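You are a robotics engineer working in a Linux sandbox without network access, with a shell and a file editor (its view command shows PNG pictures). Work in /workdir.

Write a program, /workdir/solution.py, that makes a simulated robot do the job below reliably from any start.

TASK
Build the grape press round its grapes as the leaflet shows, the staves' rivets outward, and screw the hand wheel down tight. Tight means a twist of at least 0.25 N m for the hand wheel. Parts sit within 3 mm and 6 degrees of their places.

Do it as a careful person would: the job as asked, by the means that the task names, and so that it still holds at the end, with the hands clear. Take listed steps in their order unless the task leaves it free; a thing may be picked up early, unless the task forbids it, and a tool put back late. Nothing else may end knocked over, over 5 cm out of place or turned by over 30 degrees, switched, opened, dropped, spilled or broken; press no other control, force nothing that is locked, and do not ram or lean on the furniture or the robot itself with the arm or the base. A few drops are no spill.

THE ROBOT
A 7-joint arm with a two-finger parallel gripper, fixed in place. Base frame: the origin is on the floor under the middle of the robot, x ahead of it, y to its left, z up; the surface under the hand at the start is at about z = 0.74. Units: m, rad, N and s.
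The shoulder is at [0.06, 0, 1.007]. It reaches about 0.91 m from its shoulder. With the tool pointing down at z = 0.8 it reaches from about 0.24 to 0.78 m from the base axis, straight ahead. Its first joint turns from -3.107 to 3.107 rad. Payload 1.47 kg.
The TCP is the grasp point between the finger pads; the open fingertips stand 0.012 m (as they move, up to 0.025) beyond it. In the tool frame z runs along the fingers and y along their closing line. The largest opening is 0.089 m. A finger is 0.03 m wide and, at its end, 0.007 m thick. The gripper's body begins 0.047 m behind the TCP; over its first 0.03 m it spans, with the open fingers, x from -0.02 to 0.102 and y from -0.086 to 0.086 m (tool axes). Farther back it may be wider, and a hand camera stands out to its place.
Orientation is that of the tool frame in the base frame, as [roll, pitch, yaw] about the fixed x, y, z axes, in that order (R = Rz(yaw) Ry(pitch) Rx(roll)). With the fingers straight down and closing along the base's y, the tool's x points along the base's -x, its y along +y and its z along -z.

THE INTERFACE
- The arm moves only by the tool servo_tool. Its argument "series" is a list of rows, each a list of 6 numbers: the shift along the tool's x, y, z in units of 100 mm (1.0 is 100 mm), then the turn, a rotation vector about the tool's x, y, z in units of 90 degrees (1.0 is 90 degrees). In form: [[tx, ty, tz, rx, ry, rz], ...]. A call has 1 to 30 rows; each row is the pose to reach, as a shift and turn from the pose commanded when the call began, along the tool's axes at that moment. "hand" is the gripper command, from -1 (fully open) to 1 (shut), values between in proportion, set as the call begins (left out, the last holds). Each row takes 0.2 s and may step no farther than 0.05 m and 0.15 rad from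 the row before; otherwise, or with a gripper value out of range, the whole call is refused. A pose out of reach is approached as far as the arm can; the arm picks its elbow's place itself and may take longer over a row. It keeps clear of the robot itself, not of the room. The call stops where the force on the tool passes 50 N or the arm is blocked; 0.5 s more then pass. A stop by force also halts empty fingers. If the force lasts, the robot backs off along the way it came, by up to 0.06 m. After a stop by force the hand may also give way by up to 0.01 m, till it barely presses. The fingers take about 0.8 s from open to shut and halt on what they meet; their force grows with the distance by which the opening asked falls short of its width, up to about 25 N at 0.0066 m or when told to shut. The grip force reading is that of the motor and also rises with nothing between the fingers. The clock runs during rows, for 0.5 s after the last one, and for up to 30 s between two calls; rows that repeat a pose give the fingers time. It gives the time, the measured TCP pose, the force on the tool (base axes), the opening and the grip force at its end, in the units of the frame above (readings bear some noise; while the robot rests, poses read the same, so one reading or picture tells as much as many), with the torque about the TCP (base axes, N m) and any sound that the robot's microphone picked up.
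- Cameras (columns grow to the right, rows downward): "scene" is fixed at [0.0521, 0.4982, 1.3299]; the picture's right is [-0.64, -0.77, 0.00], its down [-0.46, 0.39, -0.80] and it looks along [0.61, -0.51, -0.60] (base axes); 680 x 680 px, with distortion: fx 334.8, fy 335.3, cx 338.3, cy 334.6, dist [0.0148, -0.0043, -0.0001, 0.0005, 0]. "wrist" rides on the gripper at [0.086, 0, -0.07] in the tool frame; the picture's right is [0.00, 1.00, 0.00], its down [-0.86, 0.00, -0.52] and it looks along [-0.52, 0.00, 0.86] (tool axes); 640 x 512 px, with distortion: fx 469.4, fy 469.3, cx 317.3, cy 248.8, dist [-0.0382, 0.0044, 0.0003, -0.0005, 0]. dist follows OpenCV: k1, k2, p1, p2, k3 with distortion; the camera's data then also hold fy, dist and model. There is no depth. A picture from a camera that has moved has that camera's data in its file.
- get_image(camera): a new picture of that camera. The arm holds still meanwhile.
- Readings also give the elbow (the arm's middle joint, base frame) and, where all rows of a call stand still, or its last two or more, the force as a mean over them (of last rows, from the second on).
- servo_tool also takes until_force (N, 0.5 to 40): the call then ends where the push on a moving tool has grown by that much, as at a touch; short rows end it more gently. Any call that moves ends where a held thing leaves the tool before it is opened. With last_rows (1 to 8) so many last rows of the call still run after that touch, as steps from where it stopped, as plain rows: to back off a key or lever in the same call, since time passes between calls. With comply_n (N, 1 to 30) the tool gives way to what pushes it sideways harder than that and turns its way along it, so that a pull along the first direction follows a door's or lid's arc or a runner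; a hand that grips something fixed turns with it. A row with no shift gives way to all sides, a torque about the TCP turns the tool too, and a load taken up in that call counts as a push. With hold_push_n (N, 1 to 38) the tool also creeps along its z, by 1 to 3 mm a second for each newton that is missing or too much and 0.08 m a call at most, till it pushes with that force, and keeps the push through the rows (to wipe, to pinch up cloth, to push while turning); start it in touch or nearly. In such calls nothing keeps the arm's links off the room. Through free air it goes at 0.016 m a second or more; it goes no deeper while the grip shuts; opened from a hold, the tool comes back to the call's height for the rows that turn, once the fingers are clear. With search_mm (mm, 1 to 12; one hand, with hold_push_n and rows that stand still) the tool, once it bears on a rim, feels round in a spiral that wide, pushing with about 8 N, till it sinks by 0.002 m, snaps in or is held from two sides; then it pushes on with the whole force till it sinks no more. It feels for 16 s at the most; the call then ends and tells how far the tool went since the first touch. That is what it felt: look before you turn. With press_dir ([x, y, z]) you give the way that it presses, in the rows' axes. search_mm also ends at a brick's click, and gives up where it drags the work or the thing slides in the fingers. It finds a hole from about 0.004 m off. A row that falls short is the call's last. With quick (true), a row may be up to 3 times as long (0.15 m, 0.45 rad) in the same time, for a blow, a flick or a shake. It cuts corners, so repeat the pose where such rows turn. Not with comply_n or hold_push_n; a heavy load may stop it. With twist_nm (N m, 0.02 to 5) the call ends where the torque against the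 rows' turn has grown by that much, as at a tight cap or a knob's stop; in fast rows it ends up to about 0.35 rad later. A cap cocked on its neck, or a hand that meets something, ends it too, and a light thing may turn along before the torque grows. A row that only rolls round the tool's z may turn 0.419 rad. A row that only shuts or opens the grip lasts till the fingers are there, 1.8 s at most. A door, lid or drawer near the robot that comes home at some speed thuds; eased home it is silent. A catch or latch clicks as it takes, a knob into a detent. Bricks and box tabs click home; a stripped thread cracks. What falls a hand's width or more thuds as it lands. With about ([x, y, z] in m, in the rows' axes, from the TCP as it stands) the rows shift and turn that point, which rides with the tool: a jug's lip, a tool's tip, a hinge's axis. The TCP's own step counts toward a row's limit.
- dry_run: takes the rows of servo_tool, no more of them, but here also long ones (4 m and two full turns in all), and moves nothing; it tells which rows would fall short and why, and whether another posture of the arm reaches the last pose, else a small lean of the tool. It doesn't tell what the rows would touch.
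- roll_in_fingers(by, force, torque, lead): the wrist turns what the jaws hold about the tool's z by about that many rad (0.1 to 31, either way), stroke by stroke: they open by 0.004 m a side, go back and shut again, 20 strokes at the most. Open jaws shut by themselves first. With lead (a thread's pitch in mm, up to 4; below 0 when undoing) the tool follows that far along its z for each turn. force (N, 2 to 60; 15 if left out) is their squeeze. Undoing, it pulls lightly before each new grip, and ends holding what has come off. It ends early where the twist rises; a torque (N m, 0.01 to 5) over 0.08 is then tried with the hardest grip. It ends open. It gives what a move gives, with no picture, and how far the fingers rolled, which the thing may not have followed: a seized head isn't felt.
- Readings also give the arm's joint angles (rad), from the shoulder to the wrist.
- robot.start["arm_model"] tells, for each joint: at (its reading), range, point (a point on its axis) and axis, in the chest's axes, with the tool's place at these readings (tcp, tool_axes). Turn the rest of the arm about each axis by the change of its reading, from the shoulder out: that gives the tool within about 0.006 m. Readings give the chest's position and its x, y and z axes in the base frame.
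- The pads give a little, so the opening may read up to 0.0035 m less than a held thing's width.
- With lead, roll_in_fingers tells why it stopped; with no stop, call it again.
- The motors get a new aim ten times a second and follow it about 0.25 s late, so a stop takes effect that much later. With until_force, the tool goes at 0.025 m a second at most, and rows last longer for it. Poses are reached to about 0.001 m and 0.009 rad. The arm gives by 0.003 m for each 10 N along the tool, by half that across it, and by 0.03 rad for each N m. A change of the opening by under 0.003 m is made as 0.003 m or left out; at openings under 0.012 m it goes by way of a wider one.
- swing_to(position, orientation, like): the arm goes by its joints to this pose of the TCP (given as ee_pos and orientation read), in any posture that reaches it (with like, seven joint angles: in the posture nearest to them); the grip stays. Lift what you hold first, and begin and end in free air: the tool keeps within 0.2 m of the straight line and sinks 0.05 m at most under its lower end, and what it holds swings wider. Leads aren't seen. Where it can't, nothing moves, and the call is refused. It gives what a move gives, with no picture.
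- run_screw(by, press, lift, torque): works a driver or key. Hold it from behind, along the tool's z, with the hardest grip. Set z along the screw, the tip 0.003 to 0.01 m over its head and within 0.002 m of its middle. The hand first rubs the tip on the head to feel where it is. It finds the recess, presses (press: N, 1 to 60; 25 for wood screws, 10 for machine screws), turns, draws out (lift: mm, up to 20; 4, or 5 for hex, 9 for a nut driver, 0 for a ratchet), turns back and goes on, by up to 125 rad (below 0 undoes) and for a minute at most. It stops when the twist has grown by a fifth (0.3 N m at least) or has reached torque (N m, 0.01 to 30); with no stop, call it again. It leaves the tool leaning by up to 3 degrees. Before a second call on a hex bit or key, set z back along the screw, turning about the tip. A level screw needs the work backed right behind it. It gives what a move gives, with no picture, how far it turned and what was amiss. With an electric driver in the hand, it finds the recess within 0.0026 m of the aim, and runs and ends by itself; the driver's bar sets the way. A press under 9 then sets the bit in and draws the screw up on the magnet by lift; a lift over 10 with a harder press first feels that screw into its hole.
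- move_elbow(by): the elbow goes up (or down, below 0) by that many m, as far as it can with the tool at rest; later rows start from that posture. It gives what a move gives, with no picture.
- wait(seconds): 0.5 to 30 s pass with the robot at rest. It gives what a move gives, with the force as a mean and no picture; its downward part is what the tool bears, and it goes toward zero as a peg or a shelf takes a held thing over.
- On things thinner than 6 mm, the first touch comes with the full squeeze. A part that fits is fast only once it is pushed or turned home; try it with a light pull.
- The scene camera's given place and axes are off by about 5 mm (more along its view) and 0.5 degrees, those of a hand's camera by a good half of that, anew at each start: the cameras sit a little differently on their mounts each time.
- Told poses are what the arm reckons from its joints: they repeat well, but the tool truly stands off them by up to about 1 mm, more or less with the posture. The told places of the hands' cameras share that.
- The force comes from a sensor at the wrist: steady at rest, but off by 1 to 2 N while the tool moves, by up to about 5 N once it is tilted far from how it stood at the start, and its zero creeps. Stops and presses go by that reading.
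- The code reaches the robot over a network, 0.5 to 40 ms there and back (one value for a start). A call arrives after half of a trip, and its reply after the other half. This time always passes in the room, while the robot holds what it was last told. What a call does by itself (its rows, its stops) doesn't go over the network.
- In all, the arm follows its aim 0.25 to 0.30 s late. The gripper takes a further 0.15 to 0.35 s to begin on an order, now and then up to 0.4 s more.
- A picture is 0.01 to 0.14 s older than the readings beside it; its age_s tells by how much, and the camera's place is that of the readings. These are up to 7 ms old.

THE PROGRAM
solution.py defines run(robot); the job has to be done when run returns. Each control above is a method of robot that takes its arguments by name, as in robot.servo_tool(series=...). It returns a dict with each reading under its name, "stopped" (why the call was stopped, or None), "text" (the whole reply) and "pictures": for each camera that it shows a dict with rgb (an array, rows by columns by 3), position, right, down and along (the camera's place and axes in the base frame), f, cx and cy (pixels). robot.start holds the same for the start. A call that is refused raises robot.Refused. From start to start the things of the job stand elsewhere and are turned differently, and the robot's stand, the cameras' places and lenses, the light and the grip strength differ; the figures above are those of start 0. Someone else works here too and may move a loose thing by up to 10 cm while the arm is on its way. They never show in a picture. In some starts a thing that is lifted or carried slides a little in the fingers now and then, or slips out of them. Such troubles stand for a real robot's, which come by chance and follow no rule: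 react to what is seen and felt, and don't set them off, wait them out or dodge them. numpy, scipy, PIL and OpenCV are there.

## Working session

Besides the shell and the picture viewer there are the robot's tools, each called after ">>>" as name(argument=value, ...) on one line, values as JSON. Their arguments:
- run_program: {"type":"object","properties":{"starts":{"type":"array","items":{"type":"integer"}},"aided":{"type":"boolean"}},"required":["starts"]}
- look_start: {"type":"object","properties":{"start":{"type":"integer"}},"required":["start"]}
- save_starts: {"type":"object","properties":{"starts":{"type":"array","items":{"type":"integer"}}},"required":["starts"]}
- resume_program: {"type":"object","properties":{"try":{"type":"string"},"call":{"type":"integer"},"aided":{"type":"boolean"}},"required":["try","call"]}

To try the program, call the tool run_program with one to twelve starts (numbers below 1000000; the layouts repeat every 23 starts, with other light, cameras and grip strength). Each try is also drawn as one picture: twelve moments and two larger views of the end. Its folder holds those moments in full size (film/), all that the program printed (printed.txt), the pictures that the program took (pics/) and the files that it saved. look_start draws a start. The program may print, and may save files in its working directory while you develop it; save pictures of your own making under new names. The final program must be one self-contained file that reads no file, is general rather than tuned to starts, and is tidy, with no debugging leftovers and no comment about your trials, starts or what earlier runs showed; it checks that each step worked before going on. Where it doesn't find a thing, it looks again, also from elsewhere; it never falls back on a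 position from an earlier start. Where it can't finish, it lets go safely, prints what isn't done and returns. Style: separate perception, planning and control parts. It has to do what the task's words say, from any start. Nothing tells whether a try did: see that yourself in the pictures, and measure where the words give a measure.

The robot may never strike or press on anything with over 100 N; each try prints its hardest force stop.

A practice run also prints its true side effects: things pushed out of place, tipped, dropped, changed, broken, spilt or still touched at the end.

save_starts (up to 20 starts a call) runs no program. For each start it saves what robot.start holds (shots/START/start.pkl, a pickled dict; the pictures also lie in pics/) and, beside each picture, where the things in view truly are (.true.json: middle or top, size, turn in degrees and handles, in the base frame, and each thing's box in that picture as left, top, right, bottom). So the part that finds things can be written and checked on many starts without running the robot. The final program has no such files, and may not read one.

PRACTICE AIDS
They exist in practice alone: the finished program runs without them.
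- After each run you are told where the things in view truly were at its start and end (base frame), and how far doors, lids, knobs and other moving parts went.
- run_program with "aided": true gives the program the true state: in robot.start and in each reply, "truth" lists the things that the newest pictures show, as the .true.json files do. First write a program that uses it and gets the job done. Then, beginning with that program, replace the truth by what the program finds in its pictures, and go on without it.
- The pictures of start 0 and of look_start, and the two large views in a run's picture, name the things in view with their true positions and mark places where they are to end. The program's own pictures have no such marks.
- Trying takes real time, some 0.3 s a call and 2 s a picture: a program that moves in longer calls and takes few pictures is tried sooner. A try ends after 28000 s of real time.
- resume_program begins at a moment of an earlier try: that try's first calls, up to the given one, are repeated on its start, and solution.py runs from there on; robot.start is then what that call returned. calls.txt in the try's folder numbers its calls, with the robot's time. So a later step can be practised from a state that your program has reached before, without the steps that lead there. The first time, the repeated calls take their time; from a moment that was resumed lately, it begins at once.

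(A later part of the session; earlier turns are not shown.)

View /workdir/v/a.png

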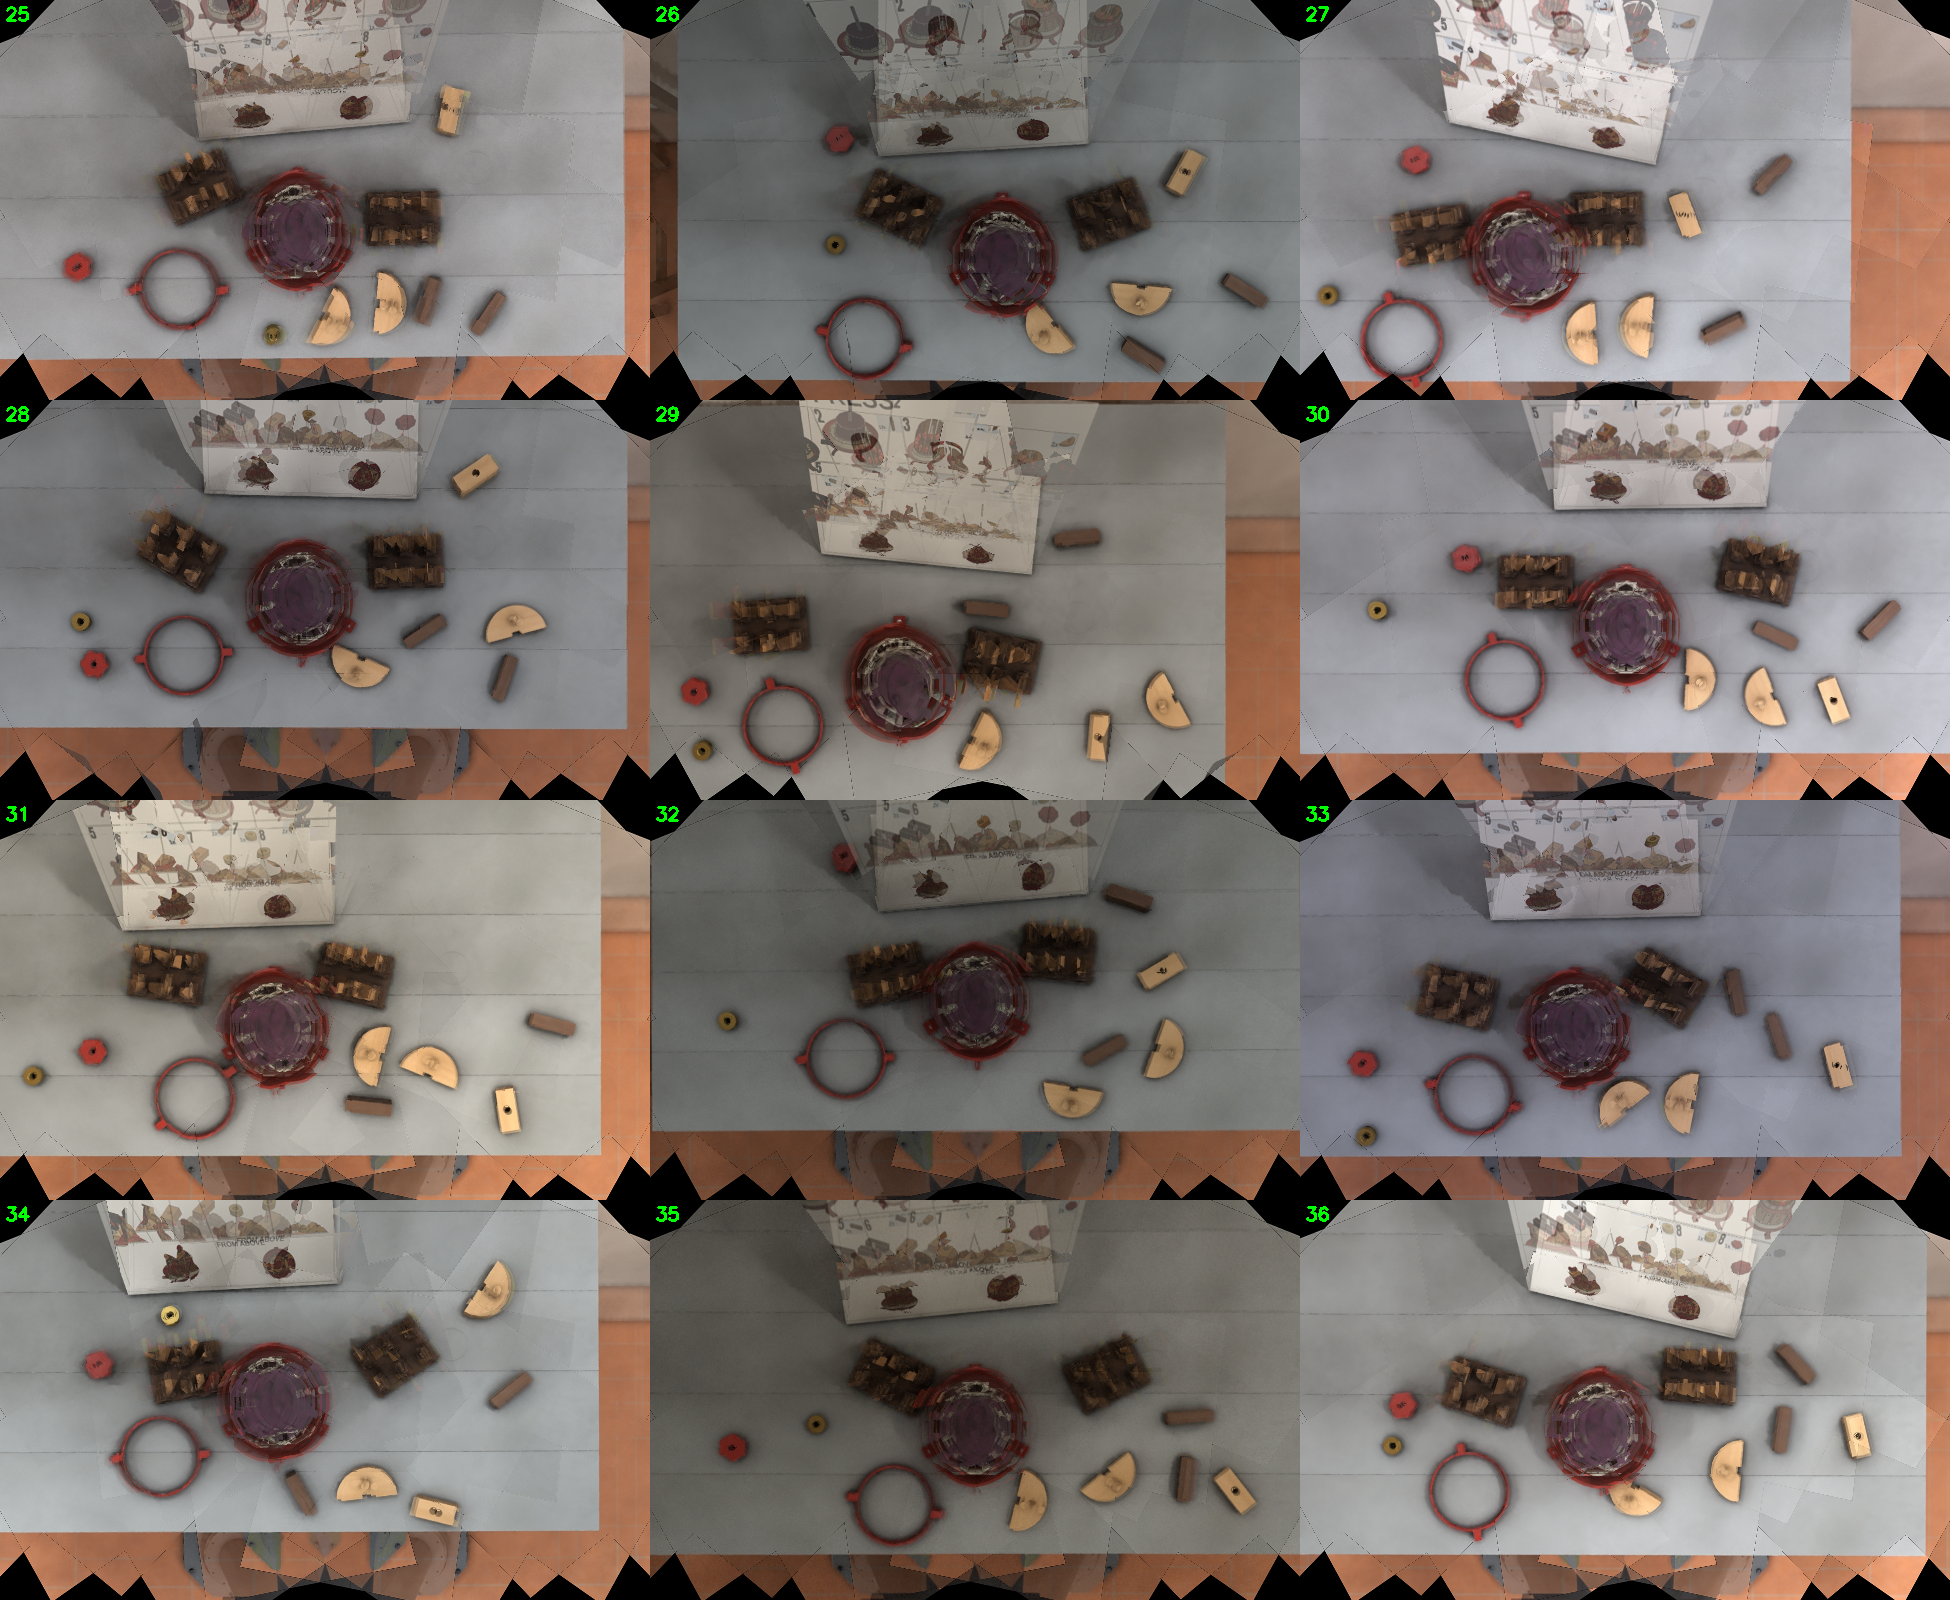

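```bash
cd /workdir; ls -la . src runs | head -120
```

```text
.:
total 100
drwxr-xr-x  8 agent agent  4096 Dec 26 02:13 .
drwxr-xr-x 22 root  root   4096 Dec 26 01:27 ..
-rw-r--r--  1 agent agent  1921 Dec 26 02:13 collect.py
-rw-r--r--  1 agent agent   903 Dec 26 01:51 exp2head.py
-rw-r--r--  1 agent agent   292 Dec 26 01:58 exp3head.py
-rw-r--r--  1 agent agent  3880 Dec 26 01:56 explib.py
-rw-r--r--  1 agent agent   176 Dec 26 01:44 m0.npy
-rw-r--r--  1 agent agent  3723 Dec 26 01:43 meas.py
-rw-r--r--  1 agent agent   963 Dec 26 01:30 mont.py
-rw-r--r--  1 agent agent  1005 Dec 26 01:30 mont2.py
drwxr-xr-x  2 agent agent  4096 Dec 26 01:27 pics
drwxr-xr-x 24 agent agent  4096 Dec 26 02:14 runs
drwxr-xr-x 25 agent agent  4096 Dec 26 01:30 shots
-rw-r--r--  1 agent agent   610 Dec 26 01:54 show.py
-rw-r--r--  1 agent agent 15680 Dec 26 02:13 solution.py
drwxr-xr-x  2 agent agent  4096 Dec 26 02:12 src
drwxr-xr-x  3 agent agent  4096 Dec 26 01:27 start0
-rw-r--r--  1 agent agent   901 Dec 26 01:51 start0model.py
drwxr-xr-x  2 agent agent  4096 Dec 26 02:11 v
-rw-r--r--  1 agent agent  1624 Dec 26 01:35 vt.py

runs:
total 96
drwxr-xr-x 24 agent agent 4096 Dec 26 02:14 .
drwxr-xr-x  8 agent agent 4096 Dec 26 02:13 ..
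drwxr-xr-x  4 agent agent 4096 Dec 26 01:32 003_start0
drwxr-xr-x  4 agent agent 4096 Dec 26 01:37 004_start0
drwxr-xr-x  4 agent agent 4096 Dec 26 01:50 006_start0
drwxr-xr-x  4 agent agent 4096 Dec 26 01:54 007_start0
drwxr-xr-x  4 agent agent 4096 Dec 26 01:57 008_start0
drwxr-xr-x  4 agent agent 4096 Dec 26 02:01 009_start0
drwxr-xr-x  4 agent agent 4096 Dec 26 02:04 010_start0
drwxr-xr-x  4 agent agent 4096 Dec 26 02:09 013_start0
drwxr-xr-x  4 agent agent 4096 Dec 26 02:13 014_start23
drwxr-xr-x  4 agent agent 4096 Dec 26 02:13 014_start24
drwxr-xr-x  4 agent agent 4096 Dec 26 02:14 015_start25
drwxr-xr-x  4 agent agent 4096 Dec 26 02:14 015_start26
drwxr-xr-x  4 agent agent 4096 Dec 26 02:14 015_start27
drwxr-xr-x  4 agent agent 4096 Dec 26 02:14 015_start28
drwxr-xr-x  4 agent agent 4096 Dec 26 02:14 015_start29
drwxr-xr-x  4 agent agent 4096 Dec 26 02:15 015_start30
drwxr-xr-x  4 agent agent 4096 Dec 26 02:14 015_start31
drwxr-xr-x  4 agent agent 4096 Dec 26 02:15 015_start32
drwxr-xr-x  4 agent agent 4096 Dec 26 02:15 015_start33
drwxr-xr-x  4 agent agent 4096 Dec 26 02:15 015_start34
drwxr-xr-x  4 agent agent 4096 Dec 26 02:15 015_start35
drwxr-xr-x  4 agent agent 4096 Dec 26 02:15 015_start36

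src:
total 28
drwxr-xr-x 2 agent agent 4096 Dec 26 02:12 .
drwxr-xr-x 8 agent agent 4096 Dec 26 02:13 ..
-rw-r--r-- 1 agent agent 5697 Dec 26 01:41 a_geometry.py
-rw-r--r-- 1 agent agent 4215 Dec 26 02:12 d_kinematics.py
-rw-r--r-- 1 agent agent 3847 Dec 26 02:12 f_control.py
```

```bash
cd /workdir; cat src/a_geometry.py src/d_kinematics.py src/f_control.py
```

```text
"""Builds the grape press: staves, hoop, half plates, blocks, washer and hand wheel."""
import cv2
import numpy as np
from scipy.optimize import least_squares
from scipy.spatial import ConvexHull
from scipy.spatial.transform import Rotation

MM = 0.001
UP = np.array([0.0, 0.0, 1.0])


# ======================================================================================
# Geometry
# ======================================================================================

def turn(vector):
    return Rotation.from_rotvec(vector).as_matrix()


def turn_vector(matrix):
    return Rotation.from_matrix(matrix).as_rotvec()


def wrap(angle, period=2 * np.pi):
    return (angle + period / 2) % period - period / 2


def heading(angle):
    return np.array([np.cos(angle), np.sin(angle), 0.0])


def unit(vectors):
    return vectors / np.maximum(np.linalg.norm(vectors, axis=-1, keepdims=True), 1e-12)


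class Pose:
    """A rigid transform: axes R (as columns) and origin p."""

    def __init__(self, p=(0, 0, 0), R=None):
        self.p = np.array(p, float)
        self.R = np.eye(3) if R is None else np.array(R, float)

    @staticmethod
    def flat(x, y, z, yaw=0.0):
        return Pose((x, y, z), turn(UP * yaw))

    @staticmethod
    def twist(six):
        return Pose(six[:3], turn(six[3:]))

    def __mul__(self, other):
        return Pose(self.R @ other.p + self.p, self.R @ other.R)

    def __call__(self, points):
        return np.asarray(points, float) @ self.R.T + self.p

    def inverse(self):
        return Pose(-self.R.T @ self.p, self.R.T)

    def shifted(self, shift):
        return Pose(self.p + shift, self.R)

    def raised(self, height):
        return self.shifted(UP * height)

    @property
    def yaw(self):
        return float(np.arctan2(self.R[1, 0], self.R[0, 0]))

    @property
    def tilt(self):
        return float(np.arccos(min(1.0, abs(self.R[2, 2]))))


def circle(radius, count=36, centre=(0, 0), phase=0.0):
    angles = phase + np.arange(count) * 2 * np.pi / count
    return np.column_stack([np.cos(angles), np.sin(angles)]) * radius + centre


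def rectangle(x0, x1, y0, y1):
    return np.array([[x0, y0], [x1, y0], [x1, y1], [x0, y1]], float)


def extrude(outline, z0, z1):
    return np.vstack([np.column_stack([outline, np.full(len(outline), z)]) for z in (z0, z1)])


class Solid:
    """A convex body, given by its corners."""

    def __init__(self, corners):
        hull = ConvexHull(corners)
        self.corners = np.asarray(corners, float)[hull.vertices]
        _, first = np.unique(hull.equations.round(5), axis=0, return_index=True)
        self.planes = hull.equations[first]

    def distance(self, points):
        """Distance to the farthest face plane; negative inside."""
        return (points @ self.planes[:, :3].T + self.planes[:, 3]).max(axis=-1)

    def hides(self, points, eye, margin):
        """Whether the sight lines from eye to points cross the body, grown by margin."""
        at_eye = self.planes[:, :3] @ eye + self.planes[:, 3] - margin
        slope = (points - eye) @ self.planes[:, :3].T
        crossing = -at_eye / np.where(np.abs(slope) < 1e-12, 1e-12, slope)
        enter = np.where(slope < 0, crossing, 0.0).max(axis=1)
        leave = np.where(slope >= 0, crossing, 1.0).min(axis=1)
        return enter < np.minimum(leave, 1.0)


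class Shape:
    """A part in its own frame: convex bodies, and points along its edges."""

    def __init__(self):
        self.solids = []
        self.edges = np.zeros((0, 4, 3))      # point, direction, normals of the two faces
        self.rounded = np.zeros(0, bool)      # edges that show only as outline

    def add_edge(self, a, b, normal_a, normal_b, rounded=False, spacing=3 * MM):
        a, b = np.array(a, float), np.array(b, float)
        count = max(1, int(np.linalg.norm(b - a) / spacing))
        rows = [[a + (b - a) * (k + 0.5) / count, unit(b - a), normal_a, normal_b]
                for k in range(count)]
        self.edges = np.concatenate([self.edges, np.array(rows, float)])
        self.rounded = np.concatenate([self.rounded, np.full(count, rounded)])

    def add_rim(self, outline, z, facing=1, closed=True):
        """The edge of a level face; the outline runs anticlockwise round the material."""
        pairs = list(zip(outline, np.roll(outline, -1, axis=0)))
        for a, b in pairs if closed else pairs[:-1]:
            self.add_edge([*a, z], [*b, z], UP * facing, unit(np.cross([*(b - a), 0], UP)))

    def add_sides(self, outline, z0, z1):
        """The upright edges between two rims."""
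        steps = np.roll(outline, -1, axis=0) - outline
        normals = unit(np.column_stack([steps[:, 1], -steps[:, 0], np.zeros(len(steps))]))
        for k, corner in enumerate(outline):
            self.add_edge([*corner, z0], [*corner, z1], normals[k - 1], normals[k],
                          rounded=normals[k - 1] @ normals[k] > 0.7)

    def add_body(self, outline, z0, z1):
        self.solids.append(Solid(extrude(outline, z0, z1)))

    def add_prism(self, outline, z0, z1, foot=True):
        self.add_body(outline, z0, z1)
        self.add_rim(outline, z1)
        self.add_sides(outline, z0, z1)
        if foot:
            self.add_rim(outline, z0, facing=-1)
        return self

    @property
    def corners(self):
        return np.vstack([solid.corners for solid in self.solids])

    def hides(self, points, eye, margin):
        hidden = np.zeros(len(points), bool)
        for solid in self.solids:
            hidden |= solid.hides(points, eye, margin)
        return hidden

    def distance(self, points):
        return np.min([solid.distance(points) for solid in self.solids], axis=0)


# ======================================================================================
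# Planning: the arm's reach
# ======================================================================================

SHOULDER = np.array([0.06, 0.0, 0.0])
CAMERA_MOUNT = Pose((0.0863, 0.0, -0.0706),
                    np.column_stack([(0, 1, 0), (-0.856, 0, -0.517), (-0.517, 0, 0.856)]))


def tool_axes(bearing, pitch=0.0):
    """Fingers down, the camera on the side of bearing; pitch swings the fingers that way."""
    down = np.column_stack([heading(bearing), heading(bearing - np.pi / 2), -UP])
    return down @ turn((0, pitch, 0))


def azimuth(point):
    return float(np.arctan2(point[1] - SHOULDER[1], point[0] - SHOULDER[0]))


def to_polar(pose):
    """A tool pose as azimuth, radius, height, two leans and the wrist's roll."""
    angle = azimuth(pose.p)
    axes = turn(-UP * angle) @ pose.R
    lean = unit(np.cross(-UP, axes[:, 2])) * np.arccos(np.clip(-axes[2, 2], -1, 1))
    roll = Pose(R=turn(-lean) @ axes).yaw
    return np.array([angle, np.hypot(*(pose.p - SHOULDER)[:2]), pose.p[2], *lean[:2], roll])


def from_polar(polar):
    angle, radius, height, lean_x, lean_y, roll = polar
    return Pose(SHOULDER + heading(angle) * radius + UP * height,
                turn(UP * angle) @ turn((lean_x, lean_y, 0)) @ tool_axes(roll))


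def straight(start, goal, step):
    """Poses along a straight line, without the first."""
    shift, swing = goal.p - start.p, turn_vector(goal.R @ start.R.T)
    count = int(np.ceil(max(np.linalg.norm(shift) / step, np.linalg.norm(swing) / 0.12, 1)))
    return [Pose(start.p + shift * s, turn(swing * s) @ start.R)
            for s in np.arange(1, count + 1) / count]


def arc(start, goal, step):
    """Poses round the robot's axis, so that the wrist never rolls through its stop."""
    first, last = to_polar(start), to_polar(goal)
    change = last - first
    length = np.linalg.norm(change[:3] * (max(first[1], last[1]), 1, 1))
    swing = abs(change[0] + change[5]) + np.linalg.norm(change[3:5]) * (1 + abs(change[0]))
    count = int(np.ceil(max(length / step, swing / 0.13, 1)))
    return [from_polar(first + change * s) for s in np.arange(1, count + 1) / count]


class Kinematics:
    """The arm's joints, with the elbow kept up."""

    MOVING = [0, 1, 3, 4, 5, 6]
    SPARE_REACH = 6 * MM

    def __init__(self, start):
        model = start["arm_model"]
        chest = Pose(start["chest position"], np.array(start["chest axes"]).T)
        self.zero = np.array(model["at"])
        self.points = chest(model["point"])
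        self.axes = unit(np.array(model["axis"]) @ chest.R.T)
        self.tool = chest * Pose(model["tcp"], np.array(model["tool_axes"]).T)
        self.low, self.high = (np.array(model["range"]) + (0.1, -0.1)).T

    def forward(self, joints):
        """The tool's pose and its Jacobian."""
        link, points, axes = Pose(), [], []
        turns = turn(self.axes * (joints - self.zero)[:, None])
        for point, axis, rotation in zip(self.points, self.axes, turns):
            points.append(link(point))
            axes.append(link.R @ axis)
            link = link * Pose(point - rotation @ point, rotation)
        tool = link * self.tool
        return tool, np.hstack([np.cross(axes, tool.p - points), axes]).T

    def solve(self, pose):
        """Joint angles that reach the pose with a little to spare, or None."""
        polar = to_polar(pose)
        goal = pose.shifted(heading(polar[0]) * self.SPARE_REACH)
        joints = np.array([polar[0], 0.3, 0.0, 1.5, 0.0, 1.0, -polar[5]])
        weights = np.array([1, 1, 1, 0.3, 0.3, 0.3])
        for _ in range(25):
            tool, jacobian = self.forward(joints)
            error = np.r_[goal.p - tool.p, turn_vector(goal.R @ tool.R.T)] * weights
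            if np.linalg.norm(error) < 0.5 * MM:
                return joints
            jacobian = jacobian[:, self.MOVING] * weights[:, None]
            change = jacobian.T @ np.linalg.solve(jacobian @ jacobian.T + 1e-4 * np.eye(6), error)
            joints[self.MOVING] += change * min(1.0, 0.4 / np.abs(change).max())
            joints = np.clip(joints, self.low, self.high)
        return None


# ======================================================================================
# Control
# ======================================================================================

class Setback(Exception):
    """A step didn't work; it may be tried again."""


class Slipped(Setback):
    """The part has left the fingers."""


class Arm:
    """Motions of the tool, each reckoned from the pose that the arm reads."""

    def __init__(self, robot):
        self.robot = robot
        self.reading = robot.start
        self.holding = False

    @property
    def pose(self):
        axes = Rotation.from_euler("xyz", self.reading["orientation"]).as_matrix()
        return Pose(self.reading["ee_pos"], axes)

    @property
    def opening(self):
        return self.reading["grip_width"]

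    @property
    def force(self):
        return np.array(self.reading.get("mean force", self.reading["force"]))

    def call(self, control, **arguments):
        """Runs one control and returns why it stopped, or None."""
        try:
            self.reading = getattr(self.robot, control)(**arguments)
        except self.robot.Refused as refusal:
            raise Setback(f"{control} was refused: {refusal}") from None
        stop = self.reading["stopped"]
        if self.holding and ("left the tool" in (stop or "") or self.opening < 2 * MM):
            self.holding = False
            raise Slipped("the part left the fingers")
        return stop

    def follow(self, poses, opening=None, **options):
        """Runs through the poses and returns why it stopped early, or None."""
        if opening is not None:
            options["hand"] = float(np.clip(1 - 2 * opening / FULL_OPENING, -1, 1))
        poses = list(poses)
        while poses:
            origin, rows = self.pose.inverse(), []
            while poses and len(rows) < 30:
                step = origin * poses[0]
                swing = turn_vector(step.R)
                if rows and np.linalg.norm(swing) > 2.8:
                    break
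                rows.append(np.r_[step.p * 10, swing / (np.pi / 2)].tolist())
                target = poses.pop(0)
            stop = self.call("servo_tool", series=rows, **options)
            if not stop and np.linalg.norm(self.pose.p - target.p) > 8 * MM:
                stop = "the pose wasn't reached"
            if stop:
                return stop
        return None

    def travel(self, poses, opening=None):
        """Runs through free air and comes to rest."""
        stop = self.follow(poses + poses[-1:], opening)
        if stop:
            raise Setback(stop)

    def move(self, goal, step=30 * MM, opening=None):
        self.travel(straight(self.pose, goal, step), opening)

    def settle(self, goal, point=(0, 0, 0), within=0.5 * MM):
        """Brings a point that rides with the tool exactly to its place."""
        for _ in range(4):
            error = goal(point) - self.pose(point)
            if np.linalg.norm(error[:2]) < within and abs(error[2]) < 2 * within:
                return
            self.move(self.pose.shifted(error))

    def touch(self, goal, force, step=3 * MM):
        """Moves until the force has grown that much; tells whether it did."""
        return self.follow(straight(self.pose, goal, step), until_force=force) is not None

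    def set_fingers(self, opening):
        self.holding = False
        self.follow([self.pose] * 3, opening)

    def swing(self, goal, joints):
        self.call("swing_to", position=goal.p.tolist(), like=joints.tolist(),
                  orientation=Rotation.from_matrix(goal.R).as_euler("xyz").tolist())

    def raise_elbow(self):
        if abs(self.reading["joint angles"][2]) > 0.6:
            self.call("move_elbow", by=0.2)

    def picture(self):
        return self.robot.get_image(camera="wrist")["pictures"]["wrist"]
```

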